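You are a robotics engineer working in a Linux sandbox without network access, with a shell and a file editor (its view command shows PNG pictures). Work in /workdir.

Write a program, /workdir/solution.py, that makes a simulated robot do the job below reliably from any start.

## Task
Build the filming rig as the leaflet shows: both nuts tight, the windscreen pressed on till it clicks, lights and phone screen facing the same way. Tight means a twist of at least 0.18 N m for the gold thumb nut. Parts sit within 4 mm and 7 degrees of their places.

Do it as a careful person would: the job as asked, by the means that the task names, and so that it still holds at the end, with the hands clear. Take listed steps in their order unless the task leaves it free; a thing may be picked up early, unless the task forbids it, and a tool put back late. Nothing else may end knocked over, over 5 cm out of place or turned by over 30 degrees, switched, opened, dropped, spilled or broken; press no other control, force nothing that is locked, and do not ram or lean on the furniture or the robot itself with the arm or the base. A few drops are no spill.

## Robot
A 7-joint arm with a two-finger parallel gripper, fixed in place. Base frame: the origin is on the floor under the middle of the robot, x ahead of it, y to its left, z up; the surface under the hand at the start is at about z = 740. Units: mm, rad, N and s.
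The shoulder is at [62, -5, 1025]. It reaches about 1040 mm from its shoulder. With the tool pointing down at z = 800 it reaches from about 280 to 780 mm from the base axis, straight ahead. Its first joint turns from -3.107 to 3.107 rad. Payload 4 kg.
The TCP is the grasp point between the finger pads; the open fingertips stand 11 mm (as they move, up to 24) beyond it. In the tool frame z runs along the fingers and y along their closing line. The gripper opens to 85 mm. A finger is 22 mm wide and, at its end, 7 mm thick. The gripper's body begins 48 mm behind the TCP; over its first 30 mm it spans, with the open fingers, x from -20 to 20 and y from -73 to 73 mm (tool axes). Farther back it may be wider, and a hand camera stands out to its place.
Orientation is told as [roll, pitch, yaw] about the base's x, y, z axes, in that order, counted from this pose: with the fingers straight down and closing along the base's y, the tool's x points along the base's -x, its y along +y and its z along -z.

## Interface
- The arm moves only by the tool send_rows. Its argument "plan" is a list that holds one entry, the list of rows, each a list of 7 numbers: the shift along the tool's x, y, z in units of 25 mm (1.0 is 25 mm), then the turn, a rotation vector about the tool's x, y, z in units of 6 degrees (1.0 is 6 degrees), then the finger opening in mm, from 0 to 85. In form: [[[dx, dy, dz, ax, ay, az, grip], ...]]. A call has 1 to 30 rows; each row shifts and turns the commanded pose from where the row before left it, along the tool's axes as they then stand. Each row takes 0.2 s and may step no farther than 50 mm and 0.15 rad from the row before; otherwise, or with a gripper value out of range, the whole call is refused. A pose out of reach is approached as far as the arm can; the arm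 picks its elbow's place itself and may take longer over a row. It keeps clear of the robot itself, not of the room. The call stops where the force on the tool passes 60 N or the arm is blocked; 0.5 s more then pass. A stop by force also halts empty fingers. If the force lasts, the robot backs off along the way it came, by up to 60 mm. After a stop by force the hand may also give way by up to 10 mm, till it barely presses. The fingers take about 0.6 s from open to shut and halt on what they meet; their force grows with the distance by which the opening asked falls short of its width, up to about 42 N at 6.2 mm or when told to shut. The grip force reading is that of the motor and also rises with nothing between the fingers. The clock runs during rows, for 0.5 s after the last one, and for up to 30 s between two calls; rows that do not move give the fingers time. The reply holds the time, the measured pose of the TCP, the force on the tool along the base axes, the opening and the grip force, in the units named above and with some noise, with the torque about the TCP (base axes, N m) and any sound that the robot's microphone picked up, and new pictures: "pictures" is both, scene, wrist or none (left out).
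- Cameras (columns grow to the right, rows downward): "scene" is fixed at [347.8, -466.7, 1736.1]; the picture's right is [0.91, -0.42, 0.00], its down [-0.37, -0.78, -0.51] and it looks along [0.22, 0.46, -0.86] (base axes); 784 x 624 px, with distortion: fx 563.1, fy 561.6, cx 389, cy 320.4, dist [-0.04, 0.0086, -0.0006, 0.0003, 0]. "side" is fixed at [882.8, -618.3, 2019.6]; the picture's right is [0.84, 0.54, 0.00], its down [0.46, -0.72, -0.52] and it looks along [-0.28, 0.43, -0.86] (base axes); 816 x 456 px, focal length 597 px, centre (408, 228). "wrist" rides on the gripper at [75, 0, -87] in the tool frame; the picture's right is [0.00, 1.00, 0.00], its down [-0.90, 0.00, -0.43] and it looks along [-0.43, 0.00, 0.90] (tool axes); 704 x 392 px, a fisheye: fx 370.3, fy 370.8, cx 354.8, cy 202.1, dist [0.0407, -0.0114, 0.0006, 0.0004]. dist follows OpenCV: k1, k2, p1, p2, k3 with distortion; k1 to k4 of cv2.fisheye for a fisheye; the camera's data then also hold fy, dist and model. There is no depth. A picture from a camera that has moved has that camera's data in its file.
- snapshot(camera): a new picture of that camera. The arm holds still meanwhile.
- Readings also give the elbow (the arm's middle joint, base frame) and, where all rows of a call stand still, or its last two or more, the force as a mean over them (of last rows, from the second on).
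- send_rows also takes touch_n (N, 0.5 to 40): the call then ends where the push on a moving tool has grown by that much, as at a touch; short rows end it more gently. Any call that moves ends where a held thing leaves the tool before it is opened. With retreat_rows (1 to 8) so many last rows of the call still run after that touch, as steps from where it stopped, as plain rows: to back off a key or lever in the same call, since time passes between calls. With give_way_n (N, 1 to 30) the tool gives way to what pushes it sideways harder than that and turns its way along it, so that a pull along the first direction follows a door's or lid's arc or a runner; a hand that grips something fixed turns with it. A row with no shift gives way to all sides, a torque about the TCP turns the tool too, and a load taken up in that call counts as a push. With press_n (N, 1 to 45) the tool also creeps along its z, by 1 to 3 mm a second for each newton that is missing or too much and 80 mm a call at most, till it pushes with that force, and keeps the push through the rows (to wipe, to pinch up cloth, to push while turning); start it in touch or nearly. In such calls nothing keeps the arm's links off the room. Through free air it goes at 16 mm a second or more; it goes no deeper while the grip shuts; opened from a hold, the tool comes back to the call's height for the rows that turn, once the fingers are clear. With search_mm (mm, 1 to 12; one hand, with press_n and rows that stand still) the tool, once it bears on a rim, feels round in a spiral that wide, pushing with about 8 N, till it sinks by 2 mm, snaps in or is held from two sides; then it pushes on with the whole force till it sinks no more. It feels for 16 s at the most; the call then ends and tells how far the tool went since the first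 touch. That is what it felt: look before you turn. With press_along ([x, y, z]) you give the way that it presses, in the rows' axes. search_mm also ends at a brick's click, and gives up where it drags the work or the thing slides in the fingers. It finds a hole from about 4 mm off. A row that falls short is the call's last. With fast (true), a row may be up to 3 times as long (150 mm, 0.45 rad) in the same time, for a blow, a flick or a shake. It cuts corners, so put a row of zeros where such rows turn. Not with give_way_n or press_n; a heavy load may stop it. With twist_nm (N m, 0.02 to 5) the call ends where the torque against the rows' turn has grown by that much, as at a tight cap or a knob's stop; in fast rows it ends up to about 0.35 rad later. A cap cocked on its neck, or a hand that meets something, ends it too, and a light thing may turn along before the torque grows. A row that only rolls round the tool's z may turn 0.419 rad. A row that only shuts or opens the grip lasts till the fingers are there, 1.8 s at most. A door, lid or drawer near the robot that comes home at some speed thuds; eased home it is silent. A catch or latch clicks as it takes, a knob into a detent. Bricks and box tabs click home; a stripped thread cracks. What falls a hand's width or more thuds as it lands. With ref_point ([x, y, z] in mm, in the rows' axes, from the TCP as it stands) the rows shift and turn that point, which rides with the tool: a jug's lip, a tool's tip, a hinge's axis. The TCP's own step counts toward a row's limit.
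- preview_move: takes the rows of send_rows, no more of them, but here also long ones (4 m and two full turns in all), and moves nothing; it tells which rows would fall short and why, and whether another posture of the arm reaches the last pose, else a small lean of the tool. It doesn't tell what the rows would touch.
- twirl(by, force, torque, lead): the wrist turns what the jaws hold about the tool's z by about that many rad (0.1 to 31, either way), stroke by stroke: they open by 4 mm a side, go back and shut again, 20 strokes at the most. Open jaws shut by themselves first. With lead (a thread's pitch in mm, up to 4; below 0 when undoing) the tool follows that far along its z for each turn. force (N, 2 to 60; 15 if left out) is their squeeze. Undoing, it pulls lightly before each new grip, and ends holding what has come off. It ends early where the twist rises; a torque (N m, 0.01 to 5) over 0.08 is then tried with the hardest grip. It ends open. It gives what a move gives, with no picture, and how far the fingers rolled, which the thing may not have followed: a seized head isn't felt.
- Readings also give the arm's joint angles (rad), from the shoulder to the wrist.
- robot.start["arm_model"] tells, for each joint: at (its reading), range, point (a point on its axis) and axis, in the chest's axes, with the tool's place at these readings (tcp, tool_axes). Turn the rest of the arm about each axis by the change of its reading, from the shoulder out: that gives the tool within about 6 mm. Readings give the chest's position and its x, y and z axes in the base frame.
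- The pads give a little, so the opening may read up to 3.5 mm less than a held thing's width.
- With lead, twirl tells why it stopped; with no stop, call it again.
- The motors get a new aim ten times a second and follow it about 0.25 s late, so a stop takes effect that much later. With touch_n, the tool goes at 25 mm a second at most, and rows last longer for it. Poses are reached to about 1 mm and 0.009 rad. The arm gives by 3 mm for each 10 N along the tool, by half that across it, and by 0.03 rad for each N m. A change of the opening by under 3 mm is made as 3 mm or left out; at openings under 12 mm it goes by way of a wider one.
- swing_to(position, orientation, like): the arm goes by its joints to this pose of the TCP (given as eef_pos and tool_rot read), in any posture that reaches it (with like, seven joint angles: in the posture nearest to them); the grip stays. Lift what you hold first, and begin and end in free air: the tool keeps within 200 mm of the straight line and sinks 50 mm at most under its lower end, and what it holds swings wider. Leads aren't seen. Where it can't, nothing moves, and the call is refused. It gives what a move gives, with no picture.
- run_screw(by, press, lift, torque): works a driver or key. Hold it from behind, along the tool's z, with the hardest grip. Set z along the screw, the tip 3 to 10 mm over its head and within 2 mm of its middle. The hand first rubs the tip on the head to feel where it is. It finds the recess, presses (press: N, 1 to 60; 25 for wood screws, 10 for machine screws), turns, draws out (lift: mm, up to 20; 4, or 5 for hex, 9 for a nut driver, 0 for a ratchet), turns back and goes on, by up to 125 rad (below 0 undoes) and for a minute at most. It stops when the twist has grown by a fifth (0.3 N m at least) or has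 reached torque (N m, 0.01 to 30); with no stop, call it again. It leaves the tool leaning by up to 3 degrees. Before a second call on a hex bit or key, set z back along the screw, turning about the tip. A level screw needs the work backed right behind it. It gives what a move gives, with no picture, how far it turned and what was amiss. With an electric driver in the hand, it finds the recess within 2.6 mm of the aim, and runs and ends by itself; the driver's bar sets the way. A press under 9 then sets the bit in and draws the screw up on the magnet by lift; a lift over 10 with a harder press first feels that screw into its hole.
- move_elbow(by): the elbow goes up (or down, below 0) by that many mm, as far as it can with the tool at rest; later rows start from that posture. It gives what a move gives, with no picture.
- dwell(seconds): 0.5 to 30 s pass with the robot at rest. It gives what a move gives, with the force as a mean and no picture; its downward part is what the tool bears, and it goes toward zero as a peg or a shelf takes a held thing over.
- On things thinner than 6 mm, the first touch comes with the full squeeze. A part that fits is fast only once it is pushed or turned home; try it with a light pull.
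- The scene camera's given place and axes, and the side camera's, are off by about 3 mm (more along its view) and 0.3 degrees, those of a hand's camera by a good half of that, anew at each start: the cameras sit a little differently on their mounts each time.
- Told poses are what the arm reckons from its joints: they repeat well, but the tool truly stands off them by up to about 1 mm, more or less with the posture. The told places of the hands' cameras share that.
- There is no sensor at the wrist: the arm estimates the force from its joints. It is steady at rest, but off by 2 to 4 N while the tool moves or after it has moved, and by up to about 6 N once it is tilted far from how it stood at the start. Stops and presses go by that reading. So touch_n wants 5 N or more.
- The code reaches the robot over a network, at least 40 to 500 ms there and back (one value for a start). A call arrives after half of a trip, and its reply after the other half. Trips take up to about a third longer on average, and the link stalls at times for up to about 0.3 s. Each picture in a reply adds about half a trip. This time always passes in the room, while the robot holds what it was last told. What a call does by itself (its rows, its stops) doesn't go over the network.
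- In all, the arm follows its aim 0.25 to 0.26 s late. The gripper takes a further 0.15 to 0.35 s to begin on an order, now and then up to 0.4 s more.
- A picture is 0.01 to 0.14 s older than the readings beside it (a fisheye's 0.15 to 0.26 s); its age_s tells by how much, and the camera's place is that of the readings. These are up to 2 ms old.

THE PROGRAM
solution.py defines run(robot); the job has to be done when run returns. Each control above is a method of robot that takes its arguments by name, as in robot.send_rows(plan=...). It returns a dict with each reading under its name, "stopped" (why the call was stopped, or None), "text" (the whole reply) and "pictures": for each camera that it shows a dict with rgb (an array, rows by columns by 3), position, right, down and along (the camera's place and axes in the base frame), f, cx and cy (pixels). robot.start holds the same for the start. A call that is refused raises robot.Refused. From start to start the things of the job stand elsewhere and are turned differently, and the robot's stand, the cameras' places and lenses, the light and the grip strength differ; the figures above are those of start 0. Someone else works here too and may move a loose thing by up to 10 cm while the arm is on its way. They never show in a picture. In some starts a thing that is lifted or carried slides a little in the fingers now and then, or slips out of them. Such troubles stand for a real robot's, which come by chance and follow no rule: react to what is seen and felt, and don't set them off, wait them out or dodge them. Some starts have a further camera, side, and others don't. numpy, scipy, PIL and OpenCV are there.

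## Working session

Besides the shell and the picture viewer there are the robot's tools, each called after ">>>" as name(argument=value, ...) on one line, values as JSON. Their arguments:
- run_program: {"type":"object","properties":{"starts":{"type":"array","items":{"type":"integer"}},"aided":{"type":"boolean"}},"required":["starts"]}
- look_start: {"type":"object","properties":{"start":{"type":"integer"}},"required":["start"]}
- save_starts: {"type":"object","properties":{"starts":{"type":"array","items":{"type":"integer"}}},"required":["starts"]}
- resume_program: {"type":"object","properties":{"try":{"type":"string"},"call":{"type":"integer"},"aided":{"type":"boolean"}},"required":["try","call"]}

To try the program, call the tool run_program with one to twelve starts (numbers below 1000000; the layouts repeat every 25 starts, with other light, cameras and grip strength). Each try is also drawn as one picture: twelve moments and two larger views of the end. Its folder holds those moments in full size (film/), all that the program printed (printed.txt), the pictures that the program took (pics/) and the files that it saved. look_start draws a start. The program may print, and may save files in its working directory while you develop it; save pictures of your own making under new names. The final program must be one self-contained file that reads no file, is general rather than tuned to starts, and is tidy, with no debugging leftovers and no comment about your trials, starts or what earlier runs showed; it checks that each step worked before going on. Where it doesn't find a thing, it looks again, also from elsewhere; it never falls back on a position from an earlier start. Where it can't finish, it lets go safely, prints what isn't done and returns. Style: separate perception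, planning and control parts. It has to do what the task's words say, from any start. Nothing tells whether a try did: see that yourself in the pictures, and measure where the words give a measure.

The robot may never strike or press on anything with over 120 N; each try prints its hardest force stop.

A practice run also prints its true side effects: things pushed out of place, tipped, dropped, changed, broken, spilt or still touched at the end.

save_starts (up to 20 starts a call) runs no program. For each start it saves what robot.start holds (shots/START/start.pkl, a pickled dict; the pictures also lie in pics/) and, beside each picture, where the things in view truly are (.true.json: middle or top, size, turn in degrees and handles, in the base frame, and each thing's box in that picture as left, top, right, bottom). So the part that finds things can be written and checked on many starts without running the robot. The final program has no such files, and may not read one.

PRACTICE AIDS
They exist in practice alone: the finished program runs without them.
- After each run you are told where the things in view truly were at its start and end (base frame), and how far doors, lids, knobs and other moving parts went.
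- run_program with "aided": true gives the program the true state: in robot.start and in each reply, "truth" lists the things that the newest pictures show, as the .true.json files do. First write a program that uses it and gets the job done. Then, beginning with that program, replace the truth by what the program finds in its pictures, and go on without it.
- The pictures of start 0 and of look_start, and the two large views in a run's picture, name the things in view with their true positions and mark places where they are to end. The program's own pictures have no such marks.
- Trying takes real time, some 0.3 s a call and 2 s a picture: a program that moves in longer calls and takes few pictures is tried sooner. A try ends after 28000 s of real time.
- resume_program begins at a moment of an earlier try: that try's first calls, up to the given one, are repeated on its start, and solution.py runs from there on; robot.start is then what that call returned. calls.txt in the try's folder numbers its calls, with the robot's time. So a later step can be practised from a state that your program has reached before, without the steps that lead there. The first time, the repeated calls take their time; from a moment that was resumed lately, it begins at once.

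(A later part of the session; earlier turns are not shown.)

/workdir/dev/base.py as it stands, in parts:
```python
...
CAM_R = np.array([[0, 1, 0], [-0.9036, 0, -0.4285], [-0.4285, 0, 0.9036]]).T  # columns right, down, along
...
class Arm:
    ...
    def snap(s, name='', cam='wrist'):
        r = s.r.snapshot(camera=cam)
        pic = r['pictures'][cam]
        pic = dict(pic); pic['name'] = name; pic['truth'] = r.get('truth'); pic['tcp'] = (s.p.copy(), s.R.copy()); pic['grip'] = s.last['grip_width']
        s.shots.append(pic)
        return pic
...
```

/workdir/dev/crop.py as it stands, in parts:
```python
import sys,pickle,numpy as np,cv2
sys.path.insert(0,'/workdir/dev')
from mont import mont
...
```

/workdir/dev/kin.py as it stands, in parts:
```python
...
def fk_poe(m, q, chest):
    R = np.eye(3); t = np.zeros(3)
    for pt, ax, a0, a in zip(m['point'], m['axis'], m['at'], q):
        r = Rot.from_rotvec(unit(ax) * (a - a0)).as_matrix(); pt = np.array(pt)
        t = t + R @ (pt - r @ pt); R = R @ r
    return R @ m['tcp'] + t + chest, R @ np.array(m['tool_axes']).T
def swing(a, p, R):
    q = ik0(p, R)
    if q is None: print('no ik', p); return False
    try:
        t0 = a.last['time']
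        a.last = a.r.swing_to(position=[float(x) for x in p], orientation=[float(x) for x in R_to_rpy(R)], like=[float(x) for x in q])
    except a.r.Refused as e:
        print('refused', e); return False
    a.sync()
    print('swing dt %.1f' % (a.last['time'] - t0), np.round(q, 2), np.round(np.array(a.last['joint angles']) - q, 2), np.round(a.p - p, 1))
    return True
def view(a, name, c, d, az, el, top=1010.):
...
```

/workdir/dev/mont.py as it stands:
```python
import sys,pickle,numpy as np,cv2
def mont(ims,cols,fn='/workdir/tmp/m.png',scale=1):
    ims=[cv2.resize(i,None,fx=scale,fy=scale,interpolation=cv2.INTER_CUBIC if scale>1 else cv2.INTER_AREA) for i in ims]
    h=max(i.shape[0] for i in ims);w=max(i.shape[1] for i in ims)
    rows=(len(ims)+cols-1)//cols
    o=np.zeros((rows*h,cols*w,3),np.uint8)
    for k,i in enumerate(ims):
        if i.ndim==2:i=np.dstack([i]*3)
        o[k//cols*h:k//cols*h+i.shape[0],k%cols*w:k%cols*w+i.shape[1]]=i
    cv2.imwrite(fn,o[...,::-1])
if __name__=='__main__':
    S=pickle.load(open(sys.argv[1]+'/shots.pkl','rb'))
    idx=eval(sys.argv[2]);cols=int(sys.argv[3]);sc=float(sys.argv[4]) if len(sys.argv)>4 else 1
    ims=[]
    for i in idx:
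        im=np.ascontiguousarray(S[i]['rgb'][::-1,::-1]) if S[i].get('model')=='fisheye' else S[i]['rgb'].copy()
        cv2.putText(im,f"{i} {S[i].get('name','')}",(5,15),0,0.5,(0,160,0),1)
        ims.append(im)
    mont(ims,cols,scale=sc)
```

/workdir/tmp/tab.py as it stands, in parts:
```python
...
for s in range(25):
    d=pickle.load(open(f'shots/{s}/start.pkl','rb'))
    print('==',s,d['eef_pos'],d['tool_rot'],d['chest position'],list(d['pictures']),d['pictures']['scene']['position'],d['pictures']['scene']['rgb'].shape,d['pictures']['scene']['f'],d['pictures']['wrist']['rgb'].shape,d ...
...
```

View /workdir/tmp/m.png

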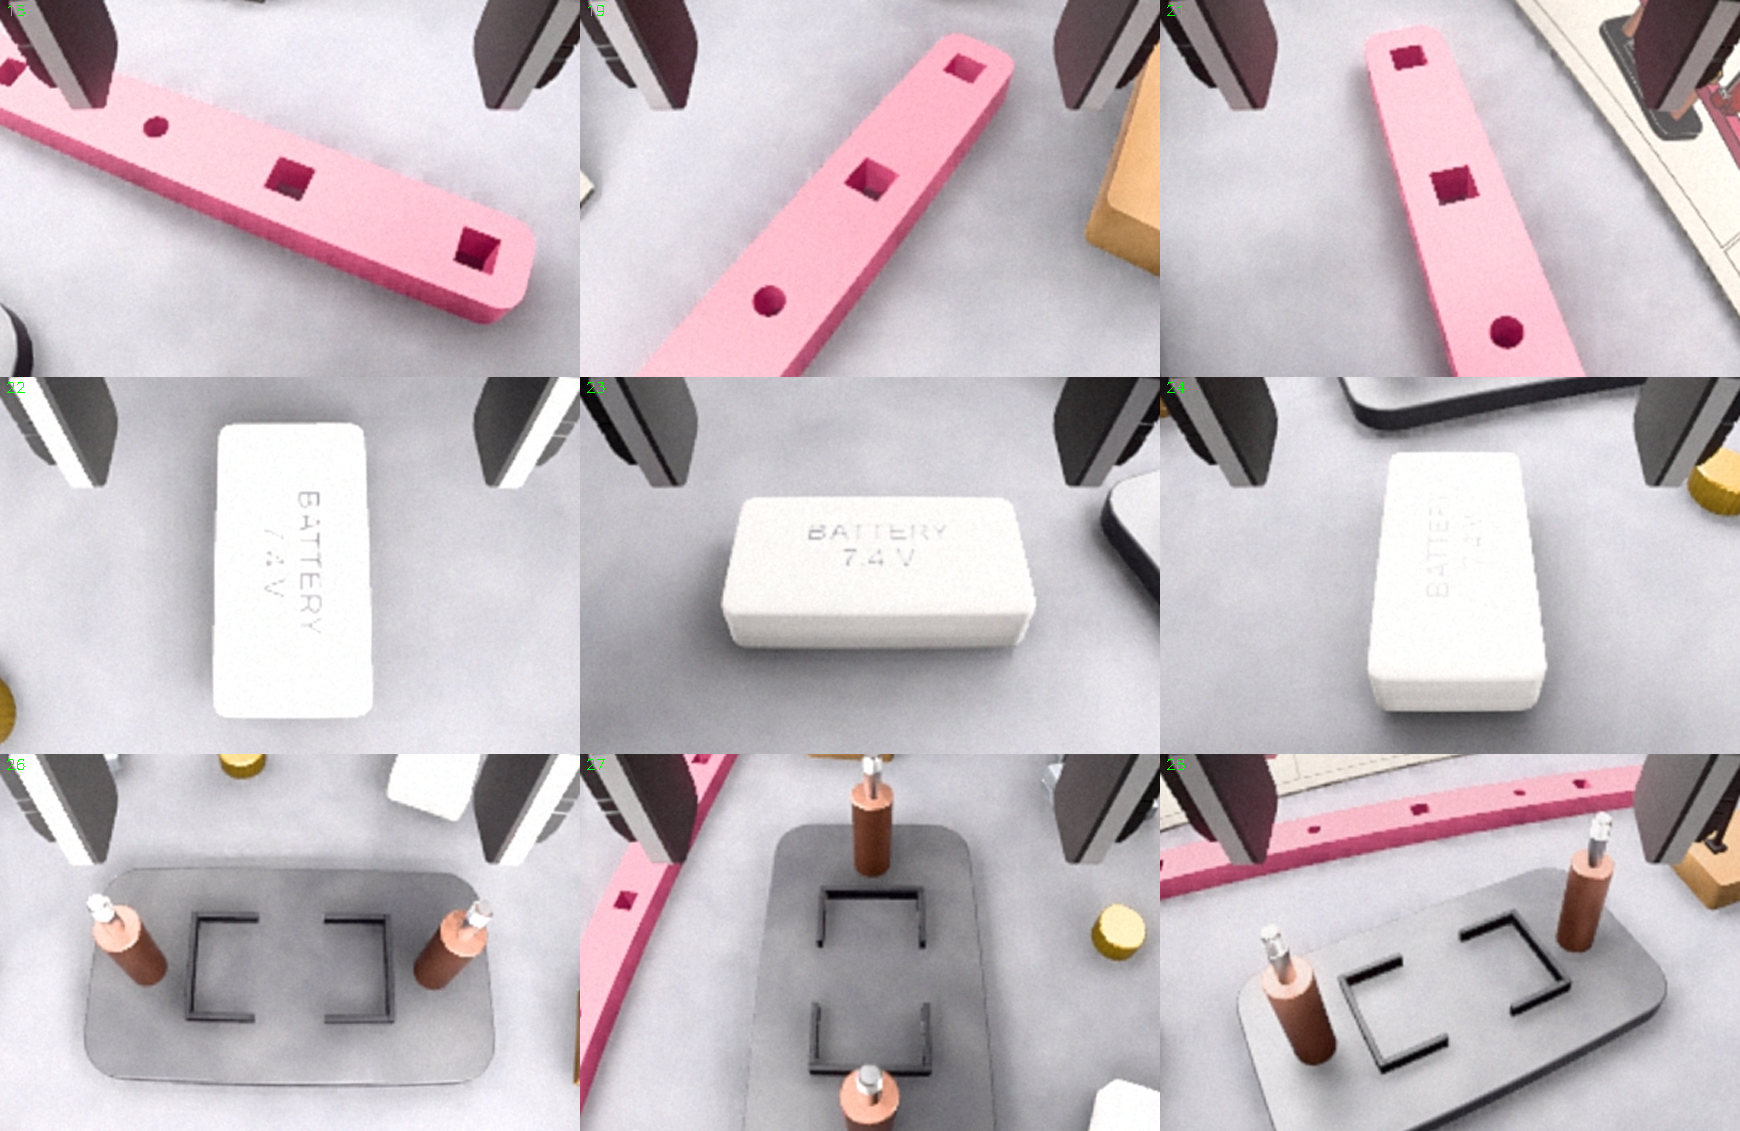

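```bash
cd /workdir && cat > tmp/he.py <<'E'
import pickle,numpy as np,cv2,sys
exec(open('dev/base.py').read())
np.set_printoptions(precision=2,suppress=True)
ref=None
for s in range(12):
    d=pickle.load(open(f'shots/{s}/start.pkl','rb'))
    w=d['pictures']['wrist']; m=d['arm_model']
    R=np.array(m['tool_axes']).T; p=np.array(m['tcp'])+[0,0,1024.8]
    Rc=np.stack([w['right'],w['down'],w['along']],1)
    g=w['rgb'].astype(float).mean(2)
    # finger inner edge columns and tip rows
    def edge(prof,off):
        dd=np.abs(np.gradient(prof));i=dd[2:-2].argmax()+2;ww=dd[i-2:i+3];return off+i+(ww*np.arange(-2,3)).sum()/ww.sum()
    print(s,R.T@(w['position']-p),np.degrees(Rot.from_matrix(CAM_R.T@R.T@Rc).as_rotvec()),np.array(d['eef_pos'])-p,
      np.array([edge(g[275:285,222:240].mean(0),222),edge(g[275:285,468:488].mean(0),468),edge(g[245:266,205:215].mean(1),245),edge(g[245:266,490:500].mean(1),245)]))
E
python3 tmp/he.py
```

```text
0 [ 74.68  -0.55 -87.73] [-0.05  0.01 -0.12] [ 0.   0.  -0.1] [231.92 476.92 248.87 250.16]
1 [ 75.48   0.22 -87.72] [-0.17  0.02  0.03] [ 0.  -0.1 -0.1] [231.08 478.88 253.69 253.91]
2 [ 75.42   0.44 -87.59] [-0.06 -0.03 -0.01] [ 0.  -0.2  0.2] [224.66 476.76 256.39 255.  ]
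3 [ 75.7   -0.61 -87.71] [-0.1   0.05  0.06] [ 0.1 -0.3  0.1] [234.87 476.47 254.18 250.16]
4 [ 74.24  -0.28 -87.77] [-0.06  0.04  0.11] [ 0.2 -0.2  0. ] [232.24 479.21 254.53 253.12]
5 [ 75.72  -0.58 -87.67] [-0.19 -0.03 -0.04] [ 0.  -0.1  0.2] [233.29 481.5  254.86 255.94]
6 [ 75.8   -0.15 -87.7 ] [-0.17  0.01  0.03] [0.  0.  0.1] [230.97 479.01 256.28 256.08]
7 [ 75.74  -0.8  -87.65] [-0.11 -0.07  0.04] [ 0.  -0.2 -0.1] [236.   476.7  255.02 255.54]
8 [ 74.24  -0.61 -87.55] [-0.11 -0.02  0.03] [ 0.1 -0.2 -0.2] [227.69 473.11 253.32 252.85]
9 [ 75.31   0.55 -87.79] [-0.14 -0.04  0.03] [-0.1  0.1  0. ] [230.54 474.78 256.99 250.29]
10 [ 74.47   0.39 -87.53] [-0.07  0.05  0.06] [ 0.2 -0.3  0. ] [234.75 478.62 250.21 251.36]
11 [ 75.06  -0.7  -87.6 ] [-0.11 -0.07  0.01] [-0.1 -0.3 -0.1] [236.11 484.54 256.43 256.46]
```

```bash
mkdir -p /workdir/src && cd /workdir && cat > src/00_head.py <<'E'
"""Builds the filming rig of the leaflet."""
import itertools
import math
from dataclasses import dataclass, field

import cv2
import numpy as np
from scipy.spatial.transform import Rotation

E
cat > src/10_geometry.py <<'E'
# =====================================================================================
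# Geometry: poses (4 x 4 matrices, mm) and solid shapes
# =====================================================================================

X, Y, Z = np.eye(3)
DEG = math.pi / 180


def norm(v):
    return np.sqrt((np.asarray(v, float) ** 2).sum(-1))


def unit(v):
    v = np.asarray(v, float)
    return v / np.maximum(norm(v), 1e-12)[..., None]


def turn(rotvec):
    return cv2.Rodrigues(np.asarray(rotvec, float))[0]


def rotvec_of(rot):
    return Rotation.from_matrix(rot).as_rotvec()


def pose(pos=(0, 0, 0), rot=None):
    out = np.eye(4)
    out[:3, 3] = pos
    if rot is not None:
        out[:3, :3] = rot
    return out


def inv(frame):
    return pose(-frame[:3, :3].T @ frame[:3, 3], frame[:3, :3].T)


def apply(frame, points):
    return np.asarray(points, float) @ frame[:3, :3].T + frame[:3, 3]


def shifted(frame, by):
    return pose(frame[:3, 3] + by, frame[:3, :3])


def turned_about(frame, rotvec, pivot):
    rot = turn(rotvec)
    return pose(pivot - rot @ pivot, rot) @ frame


def swing_between(a, b):
    """The shortest rotation vector that takes direction a to direction b."""
    axis = np.cross(a, b)
    if norm(axis) < 1e-9:
        axis = 1e-12 * np.cross(a, X if abs(a[0]) < 0.9 else Y)
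    return axis / norm(axis) * math.atan2(norm(axis), np.dot(a, b))


def angle_between(a, b):
    return math.acos(np.clip((np.trace(a[:3, :3].T @ b[:3, :3]) - 1) / 2, -1, 1))


def heading(angle):
    return np.array([math.cos(angle), math.sin(angle), 0.0])


def spread(lo, hi, step):
    """The middles of equal cells, about `step` long, that fill lo..hi."""
    count = max(1, int((hi - lo) / step + 0.687))
    return lo + (np.arange(count) + 0.5) * (hi - lo) / count


def outline(half_x, half_y, corner, step):
    """Points on a rounded rectangle in the xy plane, with their outward normals."""
    points, normals = [], []
    for quarter in range(4):
        out, along = heading(quarter * math.pi / 2), heading((quarter + 1) * math.pi / 2)
        far, wide = (half_x, half_y) if quarter % 2 == 0 else (half_y, half_x)
        if wide - corner > 0.4:
            for s in spread(corner - wide, wide - corner, step):
                points.append(out * far + along * s)
                normals.append(out)
        if corner > 0.9:
            hub = out * (far - corner) + along * (wide - corner)
            for a in spread(0, math.pi / 2, min(step / corner, 0.6)):
                normals.append(out * math.cos(a) + along * math.sin(a))
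                points.append(hub + corner * normals[-1])
    return np.array(points), np.array(normals)


AXIS_FRAMES = {'z': np.eye(3), 'y': np.array([X, -Z, Y]).T, 'x': np.array([Y, Z, X]).T}
SLABS = np.array([X, Y, Z, unit(X + Y), unit(X - Y)])


class Solids:
    """A set of prisms with rounded rectangular sections."""

    def __init__(self, centre=(), rot=(), half=(), corner=()):
        self.centre = np.asarray(centre, float).reshape(-1, 3)
        self.rot = np.asarray(rot, float).reshape(-1, 3, 3)
        self.half = np.asarray(half, float).reshape(-1, 3)
        self.corner = np.asarray(corner, float).reshape(-1)

    def __len__(self):
        return len(self.corner)

    def __getitem__(self, which):
        return Solids(self.centre[which], self.rot[which], self.half[which], self.corner[which])

    @staticmethod
    def union(sets):
        sets = [Solids(), *sets]
        return Solids(*(np.concatenate([getattr(s, k) for s in sets]) for k in ('centre', 'rot', 'half', 'corner')))

    def moved(self, frame):
        return Solids(apply(frame, self.centre), frame[:3, :3] @ self.rot, self.half, self.corner)

    def local(self, points):
        flat = points @ self.rot.transpose(1, 0, 2).reshape(3, -1)
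        return flat.reshape(len(points), len(self), 3) - np.einsum('mi,mij->mj', self.centre, self.rot)

    def distances(self, points):
        """Signed distance of each point (rows) from each prism (columns)."""
        q = np.abs(self.local(points)) - self.half
        a, b = q[..., 0] + self.corner, q[..., 1] + self.corner
        flat = np.hypot(np.maximum(a, 0), np.maximum(b, 0)) + np.minimum(np.maximum(a, b), 0) - self.corner
        return np.hypot(np.maximum(flat, 0), np.maximum(q[..., 2], 0)) + np.minimum(np.maximum(flat, q[..., 2]), 0)

    def near(self, point, radius):
        return self[self.distances(np.asarray(point, float)[None])[0] < radius]

    def crossed(self, eye, points):
        """Whether the line from the eye to each point (rows) passes through each prism (columns)."""
        diagonal = (self.half[:, 0] + self.half[:, 1] - 2 * self.corner) / math.sqrt(2) + self.corner
        limit = np.column_stack([self.half, diagonal, diagonal]).astype(np.float32)
        start = (self.local(eye[None]) @ SLABS.T).astype(np.float32)
        way = (self.local(points) @ SLABS.T).astype(np.float32) - start
        way[np.abs(way) < 1e-6] = 1e-6
        middle, reach = -start / way, limit / np.abs(way)
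        return np.maximum((middle - reach).max(2), 0) < np.minimum((middle + reach).min(2), 1)


class Shape:
    """A rigid thing: prisms for collisions and shadowing, and the lines that a camera sees on it."""

    def __init__(self, step):
        self.step = step
        self.solids = Solids()
        self.colours = []
        self.lines = np.zeros((0, 12))     # point, two face normals, bevel, weight, prism
        self.barrels = np.zeros((0, 9))    # point on the axis, axis, radius, weight, prism

    def prism(self, centre, size, axis='z', corner=0.0, bevel=0.0, colour=None, weight=1.0, rot=None):
        """Adds a prism; `size` is along the shape's axes, or along those of `rot`."""
        half = np.abs(AXIS_FRAMES[axis].T @ np.asarray(size, float)) / 2
        frame = pose(centre, AXIS_FRAMES[axis] if rot is None else rot @ AXIS_FRAMES[axis])
        index = len(self.solids)
        self.solids = Solids.union([self.solids, Solids(centre, frame[:3, :3], half, corner)])
        self.colours.append(colour)
        if not weight:
            return self
        points, normals = outline(half[0], half[1], corner, self.step)
        for side in (1, -1):
            self._lines(frame, points + side * half[2] * Z, normals, side * Z, bevel, weight, index)
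        along = spread(bevel - half[2], half[2] - bevel, self.step)[:, None] * Z
        if corner >= half[:2].max() - 1e-6:
            self._barrels(frame, along, corner, weight, index)
        else:
            for sx, sy in itertools.product((1, -1), repeat=2):
                self._lines(frame, along + half * (sx, sy, 0), sx * X, sy * Y, max(corner, bevel), weight, index)
        return self

    def box(self, xs, ys, zs, **style):
        """A prism between the given limits; a single number stands for a width about zero."""
        spans = np.array([(-s / 2, s / 2) if np.isscalar(s) else s for s in (xs, ys, zs)], float)
        return self.prism(spans.mean(1), np.abs(spans[:, 1] - spans[:, 0]), **style)

    def rod(self, diameter, zs, x=0.0, y=0.0, **style):
        size = (diameter, diameter, zs[1] - zs[0])
        return self.prism((x, y, (zs[0] + zs[1]) / 2), size, corner=diameter / 2, **style)

    def mouth(self, centre, width, corner=0.0, facing=Z, depth=None, bevel=0.0, weight=1.0):
        """The rim of a hole in a face."""
        points, normals = outline(width / 2, (depth or width) / 2, corner, min(self.step, width / 4))
        self._lines(pose(centre, turn(swing_between(Z, facing))), points, -normals, Z, bevel, weight, -1)
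        return self

    def hoop(self, centre, outer, inner, thickness, bevel, colour):
        """A ring about the y axis."""
        frame, middle = pose(centre, AXIS_FRAMES['y']), (outer + inner) / 4
        for a in spread(0, 2 * math.pi, math.pi / 8):
            rot = turn(a * Y)
            size = ((outer - inner) / 2 - 3, thickness - 1, 0.42 * middle)
            self.prism(centre + rot @ X * (middle - 0.3), size, corner=2, colour=colour, weight=0, rot=rot)
        for (radius, out), side in itertools.product(((outer / 2, 1), (inner / 2, -1)), (1, -1)):
            points, normals = outline(radius, radius, radius, self.step)
            self._lines(frame, points + side * thickness / 2 * Z, out * normals, side * Z, bevel, 1, -1)
        return self

    def _lines(self, frame, points, first, second, bevel, weight, index):
        normals = [np.broadcast_to(n @ frame[:3, :3].T, points.shape) for n in (first, second)]
        rest = np.tile((bevel, weight, index), (len(points), 1))
        self.lines = np.vstack([self.lines, np.hstack([apply(frame, points), *normals, rest])])

    def _barrels(self, frame, points, radius, weight, index):
        rest = np.tile((*frame[:3, 2], radius, weight, index), (len(points), 1))
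        self.barrels = np.vstack([self.barrels, np.hstack([apply(frame, points), rest])])

    def all_contours(self, eye):
        """Each line sample as seen from the eye: point, direction, outward normal, weight (0: averted), prism."""
        point, first, second = self.lines[:, 0:3], self.lines[:, 3:6], self.lines[:, 6:9]
        bevel, weight, prism = self.lines[:, 9:].T
        hub = point - bevel[:, None] * (first + second)
        sight = unit(eye - point)
        a, b = (sight * first).sum(1), (sight * second).sum(1)
        crease = (a > 0) & (b > 0)
        out = unit(np.where(crease[:, None], first + second, first * np.abs(b)[:, None] + second * np.abs(a)[:, None]))
        weight = weight * ((a > 0) | (b > 0)) * np.where(crease, np.clip(1 - bevel / 2.5, 0, 1), 1)
        axis, radius = self.barrels[:, 3:6], self.barrels[:, 6:7]
        sight = eye - self.barrels[:, :3]
        sight = sight - (sight * axis).sum(1)[:, None] * axis
        lean = np.minimum(radius / np.maximum(norm(sight), 1e-6)[:, None], 1)
        across = np.cross(axis, unit(sight)) * np.sqrt(1 - lean ** 2)
        flanks = [unit(sight) * lean + side * across for side in (1, -1)]
        flank_weight = self.barrels[:, 7] * (lean[:, 0] < 0.6)
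        return (np.vstack([hub + bevel[:, None] * out] + [self.barrels[:, :3] + radius * f for f in flanks]),
                np.vstack([np.cross(first, second), axis, axis]), np.vstack([out] + flanks),
                np.concatenate([weight, flank_weight, flank_weight]),
                np.concatenate([prism, self.barrels[:, 8], self.barrels[:, 8]]).astype(int))

    def contours(self, eye):
        """The line samples that the eye sees: points, directions, outward normals, weights and their numbers."""
        point, along, out, weight, prism = self.all_contours(eye)
        keep = np.flatnonzero(weight > 0)
        hit = self.solids.crossed(eye, point[keep] + 0.35 * out[keep])
        keep = keep[~(hit & (np.arange(len(self.solids)) != prism[keep, None])).any(1)]
        return point[keep], along[keep], out[keep], weight[keep], keep

    def skin(self, step):
        """Points all over the outer surface, with normals and the prism that each lies on."""
        found = []
        for i, (centre, rot, half, corner) in enumerate(
                zip(self.solids.centre, self.solids.rot, self.solids.half, self.solids.corner)):
            rim, normals = outline(half[0], half[1], corner, step)
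            levels = np.linspace(-half[2], half[2], 2 + int(2 * half[2] / step))
            lid = np.array([(x, y, 0) for x in spread(-half[0], half[0], step) for y in spread(-half[1], half[1], step)])
            lid = lid[norm(np.maximum(np.abs(lid[:, :2]) - half[:2] + corner, 0)) <= corner]
            patches = [(rim + z * Z, normals) for z in levels]
            patches += [(lid + s * half[2] * Z, np.tile(s * Z, (len(lid), 1))) for s in (1, -1)]
            found += [np.column_stack([p @ rot.T + centre, n @ rot.T, np.full(len(p), i)]) for p, n in patches]
        found = np.vstack(found)
        found = found[self.solids.distances(found[:, :3] + 0.3 * found[:, 3:6]).min(1) > 0]
        return found[:, :3], found[:, 3:6], found[:, 6].astype(int)


E
cat > src/30_camera.py <<'E'
# =====================================================================================
# Perception: pictures, and fitting the shapes' lines to their edges
# =====================================================================================

class View:
    """One picture with its camera; a picture of the hand camera also knows where the hand stood."""

    def __init__(self, picture, tool=None, opening=None):
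        self.rgb = np.ascontiguousarray(picture['rgb'], np.uint8)
        u, _, vt = np.linalg.svd(np.array([picture[k] for k in ('right', 'down', 'along')], float).T)
        self.told = pose(picture['position'], u @ vt)
        self.frame = self.told
        self.focal = np.array([picture['f'], picture.get('fy', picture['f'])], float)
        self.middle = np.array([picture['cx'], picture['cy']], float) - PIXEL_MIDDLE
        self.dist = np.array(picture.get('dist', np.zeros(5)), float)
        self.fisheye = picture.get('model') == 'fisheye'
        self.size = np.array(self.rgb.shape[1::-1])
        self.tool, self.opening = tool, opening
        self.cache = {}

    @property
    def eye(self):
        return self.frame[:3, 3]

    def project(self, points):
        q = (np.asarray(points, float) - self.eye) @ self.frame[:3, :3]
        k = self.dist
        if self.fisheye:
            radius = np.maximum(np.hypot(q[..., 0], q[..., 1]), 1e-9)
            angle = np.minimum(np.arctan2(radius, q[..., 2]), 1.5)
            s = angle ** 2
            flat = q[..., :2] * (angle * (1 + s * (k[0] + s * (k[1] + s * (k[2] + s * k[3])))) / radius)[..., None]
        else:
            flat = np.clip(q[..., :2] / np.maximum(q[..., 2:], 1e-3), -2, 2)
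            x, y = flat[..., 0], flat[..., 1]
            s = x * x + y * y
            gain = 1 + s * (k[0] + s * (k[1] + s * k[4]))
            flat = np.stack([x * gain + 2 * k[2] * x * y + k[3] * (s + 2 * x * x),
                             y * gain + k[2] * (s + 2 * y * y) + 2 * k[3] * x * y], -1)
        return flat * self.focal + self.middle

    def rays(self, pixels):
        flat = ((np.asarray(pixels, float) - self.middle) / self.focal).reshape(-1, 1, 2)
        undistort = cv2.fisheye.undistortPoints if self.fisheye else cv2.undistortPoints
        flat = undistort(flat, np.eye(3), self.dist).reshape(-1, 2)
        return unit(np.column_stack([flat, np.ones(len(flat))])) @ self.frame[:3, :3].T

    def on_level(self, pixels, z):
        rays = self.rays(pixels)
        return self.eye + rays * ((z - self.eye[2]) / np.minimum(rays[:, 2:], -1e-3))

    def inside(self, pixels, border=3):
        return ((pixels >= border) & (pixels <= self.size - 1 - border)).all(-1)

    def flow(self, points):
        """The points' pixels, and the pixels' derivatives (n x 2 x 3) by the points."""
        pixels = self.project(points[:, None] + np.vstack([np.zeros(3), 0.01 * np.eye(3)]))
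        return pixels[:, 0], (pixels[:, 1:] - pixels[:, :1]).transpose(0, 2, 1) / 0.01

    def shows(self, points, others=None):
        """Which points are in the picture and hidden neither by the hand nor by the other solids."""
        pixels = self.project(points)
        seen = self.inside(pixels)
        if self.tool is not None:
            seen &= lookup(self.hand_mask(), pixels) == 0
        if others is not None and len(others) and seen.any():
            seen[seen] = ~others.crossed(self.eye, points[seen]).any(1)
        return seen

    def silhouette(self, solids, grow=0):
        mask = np.zeros(self.rgb.shape[:2], np.uint8)
        signs = np.array(list(itertools.product((-1, 0, 1), repeat=3)))
        for centre, rot, half, corner in zip(solids.centre, solids.rot, solids.half, solids.corner):
            cut = 0.6 * corner
            points = np.vstack([signs * (half - cut * X), signs * (half - cut * Y)]) @ rot.T + centre
            points = points[(points - self.eye) @ self.frame[:3, 2] > 5]
            if len(points) > 2:
                cv2.fillConvexPoly(mask, cv2.convexHull(np.rint(self.project(points)).astype(np.int32)), 1)
        return cv2.dilate(mask, disc(grow)) if grow else mask

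    def hand_mask(self):
        if 'hand' not in self.cache:
            self.cache['hand'] = self.silhouette(finger_shape(self.opening).solids.moved(self.tool), 5)
        return self.cache['hand']

    def tones(self):
        """Lightness and two colour differences, lightly smoothed."""
        if 'tones' not in self.cache:
            r, g, b = cv2.GaussianBlur(self.rgb.astype(np.float32), (0, 0), 0.6).transpose(2, 0, 1)
            self.cache['tones'] = np.dstack([(r + 2 * g + b) / 4, 0.6 * (r - g), 0.6 * ((r + g) / 2 - b)])
        return self.cache['tones']

    def edges_across(self, pixels, normals, reach):
        """Strength of the edges on a line through each pixel; gives the offsets and a row of strengths each."""
        offsets = np.arange(-reach - 1.5, reach + 1.6, 0.5)
        along = normals[:, ::-1] * (1, -1)
        grid = (pixels[:, None, None] + normals[:, None, None] * offsets[:, None]
                + along[:, None, None] * np.array([-2.0, -1, 0, 1, 2])[:, None, None]).astype(np.float32)
        tones = cv2.remap(self.tones(), grid.reshape(len(pixels), -1, 2), None, cv2.INTER_LINEAR,
                          borderMode=cv2.BORDER_REPLICATE).reshape(len(pixels), 5, -1, 3).mean(1)
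        return offsets[2:-2], norm(tones[:, 4:] + tones[:, 3:-1] - tones[:, 1:-3] - tones[:, :-4]) / 3


def disc(radius):
    return cv2.getStructuringElement(cv2.MORPH_ELLIPSE, (2 * radius + 1, 2 * radius + 1))


def lookup(image, pixels):
    index = np.rint(pixels).astype(int)
    return image[np.clip(index[..., 1], 0, image.shape[0] - 1), np.clip(index[..., 0], 0, image.shape[1] - 1)]


@dataclass
class Matches:
    """Line samples of a shape, paired with the picture's edges."""
    points: np.ndarray     # in the base frame
    slope: np.ndarray      # pixels across the line for each mm that the point moves
    gap: np.ndarray        # pixels from the line to the edge
    weight: np.ndarray     # of the line
    trust: np.ndarray      # 0..1, of the edge
    number: np.ndarray


def match_edges(view, shape, frame, reach, others=None, own_hand=False):
    """Looks up to `reach` pixels to both sides of each visible line for its edge."""
    points, along, _, weight, number = shape.contours(apply(inv(frame), view.eye))
    points, along = apply(frame, points), along @ frame[:3, :3].T
    keep = view.inside(view.project(points)) if own_hand else view.shows(points, others)
    keep &= norm(np.cross(unit(points - view.eye), along)) > 0.25
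    if keep.sum() < 4:
        return None
    points, along, weight, number = points[keep], along[keep], weight[keep], number[keep]
    pixels, flow = view.flow(points)
    run = np.einsum('nij,nj->ni', flow, along)
    normals = unit(run[:, ::-1] * (-1, 1))
    offsets, strength = view.edges_across(pixels, normals, reach)
    before, here, after = strength[:, :-2], strength[:, 1:-1], strength[:, 2:]
    trust = np.clip((here - 1.5) / 4, 0, 1) * (here >= before) * (here > after)
    best = (trust * here ** 0.3 * np.exp(-1.5 * (offsets[1:-1] / reach) ** 2)).argmax(1)
    rows = np.arange(len(best))
    before, here, after = before[rows, best], here[rows, best], after[rows, best]
    gap = offsets[1:-1][best] + np.clip(0.25 * (after - before) / np.maximum(2 * here - before - after, 1e-6), -0.5, 0.5)
    weight = weight * np.minimum(norm(run) * shape.step / 4, 1)
    return Matches(points, np.einsum('ni,nij->nj', normals, flow), gap, weight, trust[rows, best], number)


def twist_columns(matches, pivot):
    return np.hstack([matches.slope, np.cross(matches.points - pivot, matches.slope)])


def twisted(frame, twist, pivot):
    return shifted(turned_about(frame, twist[3:], pivot), twist[:3])


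def robust_step(columns, gap, weight, scale, stiffness, strain):
    """Least squares that discounts outliers, with springs (stiffness) that are already strained."""
    step = np.zeros(columns.shape[1])
    for softness in (2, 1.4, 1, 1):
        w = weight / (1 + ((gap - columns @ step) / (scale * softness)) ** 2) ** 2
        normal = columns.T @ (columns * w[:, None]) + stiffness
        step = np.linalg.solve(normal, columns.T @ (w * gap) - stiffness @ strain)
    return step, normal


def springs(shift, angle, rot=np.eye(3)):
    """Stiffness for a pose that may be off by these mm and radians along the axes of rot."""
    out = np.zeros((6, 6))
    out[:3, :3] = rot @ np.diag(np.broadcast_to(shift, 3) ** -2.0) @ rot.T
    out[3:, 3:] = rot @ np.diag(np.broadcast_to(angle, 3) ** -2.0) @ rot.T
    return out


@dataclass
class Fit:
    frame: np.ndarray
    score: float = 0.0      # share of the visible lines that lie on edges
    amount: float = 0.0     # how much line was visible
    normal: np.ndarray = None


def fit_pose(shape, frame, views, stiffness, reaches=(6, 4, 2.5, 2), others=None, anchor=None):
    """Moves a shape until its lines lie on the edges of the views; springs tie it to the anchor pose."""
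    middle = shape.solids.centre.mean(0)
    anchor = frame if anchor is None else anchor
    fit = Fit(frame)
    for reach in reaches:
        found = [m for m in (match_edges(v, shape, frame, reach, others) for v in views) if m]
        if not found:
            return Fit(frame)
        pivot = apply(frame, middle)
        columns = np.vstack([twist_columns(m, pivot) for m in found])
        gap, weight, trust = (np.concatenate([getattr(m, k) for m in found]) for k in ('gap', 'weight', 'trust'))
        strain = np.concatenate([pivot - apply(anchor, middle), rotvec_of(frame[:3, :3] @ anchor[:3, :3].T)])
        step, normal = robust_step(columns, gap, weight * trust, 0.4 * reach, stiffness, strain)
        frame = twisted(frame, step, pivot)
        hits = trust * np.exp(-0.5 * ((gap - columns @ step) / 0.8) ** 2)
        fit = Fit(frame, (weight * hits).sum() / weight.sum(), weight.sum(), normal)
    return fit


E
cat > src/20_parts.py <<'E'
PIXEL_MIDDLE = 0.5
E
cat > dev/models.py <<'E'
# parametric models for measuring
def m_base(L=200,W=110,H=10,cr=20,px=70,pd=18,ph=68,sd=8,sh=91,bx=46,by=24,bt=3,bh=6,bg=16):
    s=Shape(5).box(L,W,(0,H),corner=cr,bevel=1)
    for k in (1,-1):
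        s.rod(pd,(H,ph),x=k*px,bevel=.5).rod(sd,(ph,sh),x=k*px,bevel=1)
        s.box((k*bx,k*(bx+bt)),2*(by+bt),(H,H+bh))
        for j in (1,-1): s.box((k*bg,k*(bx+bt)),(j*by,j*(by+bt)),(H,H+bh))
    return s
def m_bar(L=390,W=30,H=16,cr=8,a=70,b=115,c=178,hw=12.6,hd=8.6,bev=0.5):
    s=Shape(6).box(L,W,(0,H),corner=cr,bevel=bev)
    for x in (0,b,-b,c,-c): s.mouth((x,0,H),hw)
    for x in (a,-a): s.mouth((x,0,H),hd,hd/2)
    return s
def m_batt(L=90,W=46,H=24,cr=4,bev=1.5):
    return Shape(4).box(L,W,(0,H),corner=cr,bevel=bev)
def m_pegblock(L=310,W=60,H=22,cr=4,a=-55,b=0,c=55,hw=12.6,bev=.5):
    s=Shape(6).box(L,W,(0,H),corner=cr,bevel=bev)
    for x in (a,b,c): s.mouth((x,0,H),hw)
    return s
def m_nut(D=28,H=15,bev=1): return Shape(2.5).rod(D,(0,H),bevel=bev)
def m_wind(D=40,H=40,bev=7): return Shape(3).rod(D,(0,H),bevel=bev)
def tip_z(w): return 11+math.sqrt(57.15**2-(w/2-5)**2)-43.1
def finger_shape(w):
    s=Shape(3); t=tip_z(w)
    for k in (1,-1):
        s.box(22,(k*w/2,k*(w/2+7)),(t-37.5,t))
        s.box(16,(k*(w/2+7),k*(w/2+14)),(t-45,t-10),weight=0)
        s.box(40,(k*(w/2+2),k*(w/2+34)),(t-90,t-38),weight=0)
    return s
E
cat > dev/lib.py <<'E'
import glob,pickle,sys,inspect,json,time
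sys.path.insert(0,'/workdir/dev')
from mont import mont
for f in sorted(glob.glob('/workdir/src/*.py')): exec(compile(open(f).read(),f,'exec'))
np.set_printoptions(precision=2,suppress=True,linewidth=170)
def load(run):
    S=pickle.load(open(f'/workdir/runs/{run}/shots.pkl','rb')); out=[]
    for p in S:
        v=View(p,pose(*p['tcp']),p['grip']); v.name=p['name']; v.truth=p.get('truth'); v.q=p.get('q'); out.append(v)
    return out
def overlay(v,items,scale=3,pad=15,crop=True,size=None):
    P=[]
    for shape,T in items:
        p=apply(T,shape.contours(apply(inv(T),v.eye))[0]); P.append(v.project(p))
    P=np.vstack(P); P=P[v.inside(P,0)]
    if crop and len(P): lo=np.maximum(P.min(0)-pad,0).astype(int); hi=np.minimum(P.max(0)+pad,v.size).astype(int)
    else: lo=np.array([0,0]);hi=v.size
    if size: scale=size/max(hi-lo)
    im=cv2.resize(v.rgb[lo[1]:hi[1],lo[0]:hi[0]],None,fx=scale,fy=scale,interpolation=cv2.INTER_CUBIC)
    for p in (P-lo+.5)*scale-.5: cv2.circle(im,(int(p[0]*16),int(p[1]*16)),14,(0,255,0),-1,cv2.LINE_AA,4)
    return np.ascontiguousarray(im[::-1,::-1]) if v.fisheye else im
def rectify(v,T,o,ex,ey,xr,yr,ppm=8,grid=5):
    xs=np.arange(xr[0],xr[1],1/ppm);ys=np.arange(yr[1],yr[0],-1/ppm)
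    P=np.asarray(o,float)+xs[None,:,None]*ex+ys[:,None,None]*ey
    im=cv2.remap(v.rgb,v.project(apply(T,P)).astype(np.float32),None,cv2.INTER_CUBIC)
    for x in range(int(np.ceil(xr[0]/grid))*grid,int(xr[1]),grid):
        for y in range(int(np.ceil(yr[0]/grid))*grid,int(yr[1]),grid):
            c=(int(round((x-xr[0])*ppm)),int(round((yr[1]-y)*ppm)))
            cv2.circle(im,c,2 if x%(2*grid)==0 and y%(2*grid)==0 else 1,(0,200,0),-1)
        if x%(2*grid)==0: cv2.putText(im,str(x),(int((x-xr[0])*ppm)-10,12),0,.4,(0,130,0),1)
    for y in range(int(np.ceil(yr[0]/grid/2))*2*grid,int(yr[1]),2*grid): cv2.putText(im,str(y),(0,int((yr[1]-y)*ppm)+4),0,.4,(0,130,0),1)
    return im
def flat(x,y,z,yaw): return pose((x,y,z),turn(Z*yaw*DEG))
class Ob:
    def __init__(s,fn,T,views,free='',st=None,**P):
        s.fn=fn;s.T=T;s.T0=T;s.views=views;s.P={k:float(p.default) for k,p in inspect.signature(fn).parameters.items()};s.P.update(P);s.P0=dict(s.P)
        s.free=list(s.P) if free=='*' else free.split(); s.st=springs((20,20,.3),(.003,.003,.2)) if st is None else st
def bundle(obs,he=None,fit_he=True,vs=(0.3,0.001),reaches=(7,5,4,3,2,2,2),psig=1.0,verbose=True):
    views=list({id(v):v for o in obs for v in o.views}.values())
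    he=np.zeros(6) if he is None else np.array(he,float); vd={id(v):np.zeros(6) for v in views}
    n=6; vi={}
    for v in views: vi[id(v)]=n;n+=6
    for o in obs: o.i=n;n+=6+len(o.free)
    tw=lambda t:pose(t[:3],turn(t[3:]))
    for reach in reaches:
        for v in views: v.frame=v.told@tw(he)@tw(vd[id(v)]); v.cache.pop('hand',None)
        K=np.zeros((n,n));st=np.zeros(n);C=[];G=[];W=[]
        K[:6,:6]=springs(2.,.006) if fit_he else springs(1e-4,1e-7); st[:6]=he if fit_he else 0
        for v in views: i=vi[id(v)];K[i:i+6,i:i+6]=springs(*vs);st[i:i+6]=vd[id(v)]
        for o in obs:
            sh=o.fn(**o.P);o.shape=sh; i=o.i;K[i:i+6,i:i+6]=o.st; st[i:i+6]=np.r_[o.T[:3,3]-o.T0[:3,3],rotvec_of(o.T[:3,:3]@o.T0[:3,:3].T)]
            alt=[]
            for j,k in enumerate(o.free):
                K[i+6+j,i+6+j]=psig**-2; st[i+6+j]=o.P[k]-o.P0[k]; alt.append(o.fn(**{**o.P,k:o.P[k]+1e-4}))
            o.sc=[]
            for v in o.views:
                m=match_edges(v,sh,o.T,reach,own_hand=getattr(o,'own',False))
                if not m: continue
                c=np.zeros((len(m.gap),n)); c[:,i:i+6]=twist_columns(m,o.T[:3,3])
                cc=-twist_columns(m,v.eye); Rc=v.frame[:3,:3]; cc=np.hstack([cc[:,:3]@Rc,cc[:,3:]@Rc]); c[:,:6]=cc; c[:,vi[id(v)]:vi[id(v)]+6]=cc
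                e=apply(inv(o.T),v.eye); p0=sh.all_contours(e)[0]
                for j,a in enumerate(alt):
                    p1=a.all_contours(e)[0]
                    if len(p1)==len(p0): c[:,i+6+j]=(((p1-p0)[m.number]/1e-4)@o.T[:3,:3].T*m.slope).sum(1)
                C.append(c);G.append(m.gap);W.append(m.weight*m.trust); o.sc.append((m.weight*m.trust*np.exp(-.5*(m.gap/.8)**2)).sum()/m.weight.sum())
        step,N=robust_step(np.vstack(C),np.concatenate(G),np.concatenate(W),.4*reach,K,st)
        he+=step[:6]
        for v in views: vd[id(v)]+=step[vi[id(v)]:vi[id(v)]+6]
        for o in obs:
            o.T=twisted(o.T,step[o.i:o.i+6],o.T[:3,3])
            for j,k in enumerate(o.free): o.P[k]+=step[o.i+6+j]
    sg=np.sqrt(np.diag(np.linalg.inv(N)))
    for v in views: v.frame=v.told@tw(he)@tw(vd[id(v)]); v.d=vd[id(v)]
    if verbose:
        print('he',he[:3],he[3:]/DEG,'sig',sg[:3],sg[3:6]/DEG,'view rms',np.sqrt((np.array(list(vd.values()))**2).mean(0))*[1,1,1,57,57,57])
        for o in obs:
            o.shape=o.fn(**o.P)
            print(o.fn.__name__,o.T[:3,3],Rotation.from_matrix(o.T[:3,:3]).as_euler('xyz',degrees=True),'score',np.array(o.sc))
            if o.free: print('    ',', '.join(f'{k}={o.P[k]:.2f}'+('?' if sg[o.i+6+j]>.3 else '') for j,k in enumerate(o.free)))
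    return he
E
cat > tmp/b1.py <<'E'
exec(open('/workdir/dev/lib.py').read());exec(open('/workdir/dev/models.py').read())
A=load('004_start2');B=load('005_start2')
print([(i,v.name) for i,v in enumerate(B)][14:])
obs=[Ob(m_bar,flat(701,116,740,-94),B[16:22]+A[14:18],'a b c hw hd cr W bev'),Ob(m_batt,flat(407,218,740,-14),B[22:26],'cr bev'),
 Ob(m_pegblock,flat(597,-180,740,-90),B[29:31]+B[0:7],'a b c hw cr bev',a=-40,b=20,c=75),Ob(m_nut,flat(438,-128,740,0),A[12:14],'bev')]
t=time.time();he=bundle(obs);print(time.time()-t)
for v in A+B: v.frame=v.told@pose(he[:3],turn(he[3:]))
T=flat(560,144,740,-83)
mont([rectify(B[16],obs[0].T,(0,0,16),X,Y,(-200,200),(-25,25),4,10),rectify(B[29],obs[2].T,(0,0,22),X,Y,(-200,200),(-35,35),4,10),
np.hstack([rectify(A[15],T,(0,0,0),X,Z,(-100,100),(0,100),4,10),rectify(A[14],T,(0,0,16),X,Y,(-100,100),(-50,50),4,10)])],1)
E
python3 tmp/b1.py
```

```text
[(14, 'wind'), (15, 'wind'), (16, 'bar'), (17, 'bar'), (18, 'bar'), (19, 'bar'), (20, 'bar'), (21, 'bar'), (22, 'batt'), (23, 'batt'), (24, 'batt'), (25, 'batt'), (26, 'base'), (27, 'base'), (28, 'base'), (29, 'pegblock'), (30, 'pegblock')]
he [1.31 0.03 2.17] [-0.03  0.04  0.03] sig [0.17 0.21 0.2 ] [0.04 0.04 0.05] view rms [0.1  0.11 0.11 0.02 0.02 0.01]
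m_bar [700.   115.78 739.84] [  0.43  -0.01 -93.96] score [0.94 0.95 0.97 0.94 0.9  0.85 0.97 0.9  0.96 0.95]
     a=69.94, b=117.90, c=177.85, hw=11.88, hd=8.26, cr=8.59?, W=30.49, bev=0.14
m_batt [406.9  217.96 740.36] [ -0.03   0.07 -13.74] score [0.91 0.92 0.95 0.96]
     cr=4.24, bev=3.78
m_pegblock [ 596.1  -180.07  739.83] [  0.2    0.03 -90.09] score [0.77 0.67 0.66 0.74 0.81 0.72 0.92 0.75 0.84]
     a=-37.50, b=20.41, c=70.23, hw=12.30, cr=4.91?, bev=0.03
m_nut [ 437.01 -127.45  740.1 ] [ 0.01 -0.01 -0.  ] score [0.69 0.79]
     bev=1.39
1.0194664001464844
```

View /workdir/tmp/m.png

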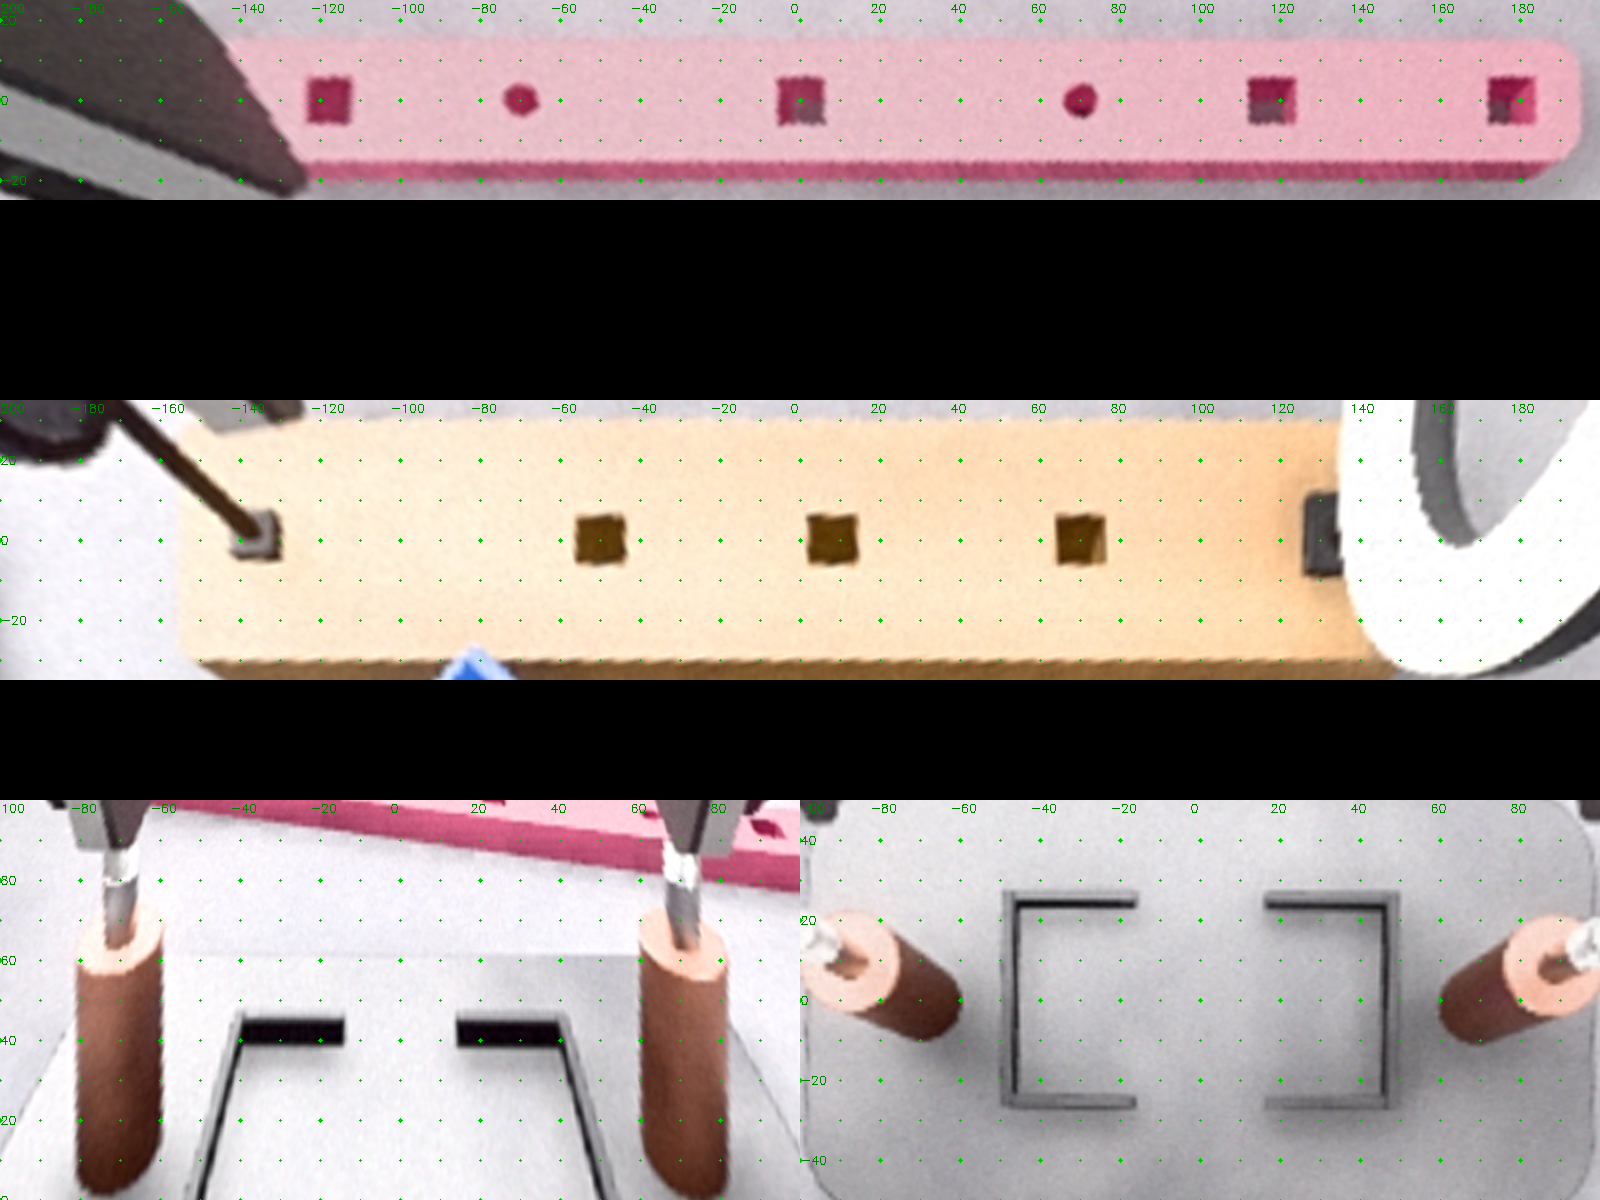

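```bash
cd /workdir && cat > tmp/b2.py <<'E'
exec(open('/workdir/dev/lib.py').read());exec(open('/workdir/dev/models.py').read())
A=load('004_start2');B=load('005_start2')
he=np.array([1.31,0.03,2.17,-.0005,.0007,.0005])
for v in A+B: v.frame=v.told@pose(he[:3],turn(he[3:]))
Tc=flat(514.3,-98,755,137)
Tf=flat(432.5,-22,751,-158)@pose((0,0,0),turn(X*90*DEG))@pose((0,3,-25.5))
Tm=flat(713.2,-150,760,-19)@pose((0,0,0),turn(X*32*DEG))@pose((0,16,-15.5))
ims=[rectify(A[1],Tc,(0,10,0),X,Z,(-45,45),(-20,70),5),rectify(A[0],Tc,(0,0,52),X,Y,(10,55),(-22,23),10),
rectify(A[4],Tf,(0,6,0),X,Z,(-45,45),(-20,70),5),rectify(A[5],Tf,(31,0,0),Z,Y,(-20,70),(-45,45),5),
rectify(A[9],Tm,(-8,0,0),Y,Z,(-60,30),(-25,65),5),rectify(A[11],Tm,(0,6,0),X,Z,(-45,45),(-25,65),5),
rectify(B[0],flat(596,-315,762,180),(0,-8,0),X,Z,(-75,75),(0,150),3,10),rectify(B[5],flat(596,-45,762,180),(0,-3,0),X,Z,(-56,56),(-4,108),4),
rectify(B[7],flat(579.5,371,746,-4),(0,-1.5,0),X,Z,(-45,45),(-10,80),5),rectify(B[11],flat(576.5,325,746,-4),(0,0,0),Y,Z,(-56,56),(0,112),4),
rectify(B[12],flat(579.5,380,740,86),(0,0,24),X,Y,(-90,90),(-90,90),2.5,10),rectify(B[28],flat(559.3,144,740,-83),(-70,0,0),heading(-27*DEG),Z,(-22,23),(55,100),10)]
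mont(ims,4)
E
python3 tmp/b2.py
```

```text
(no output)
```

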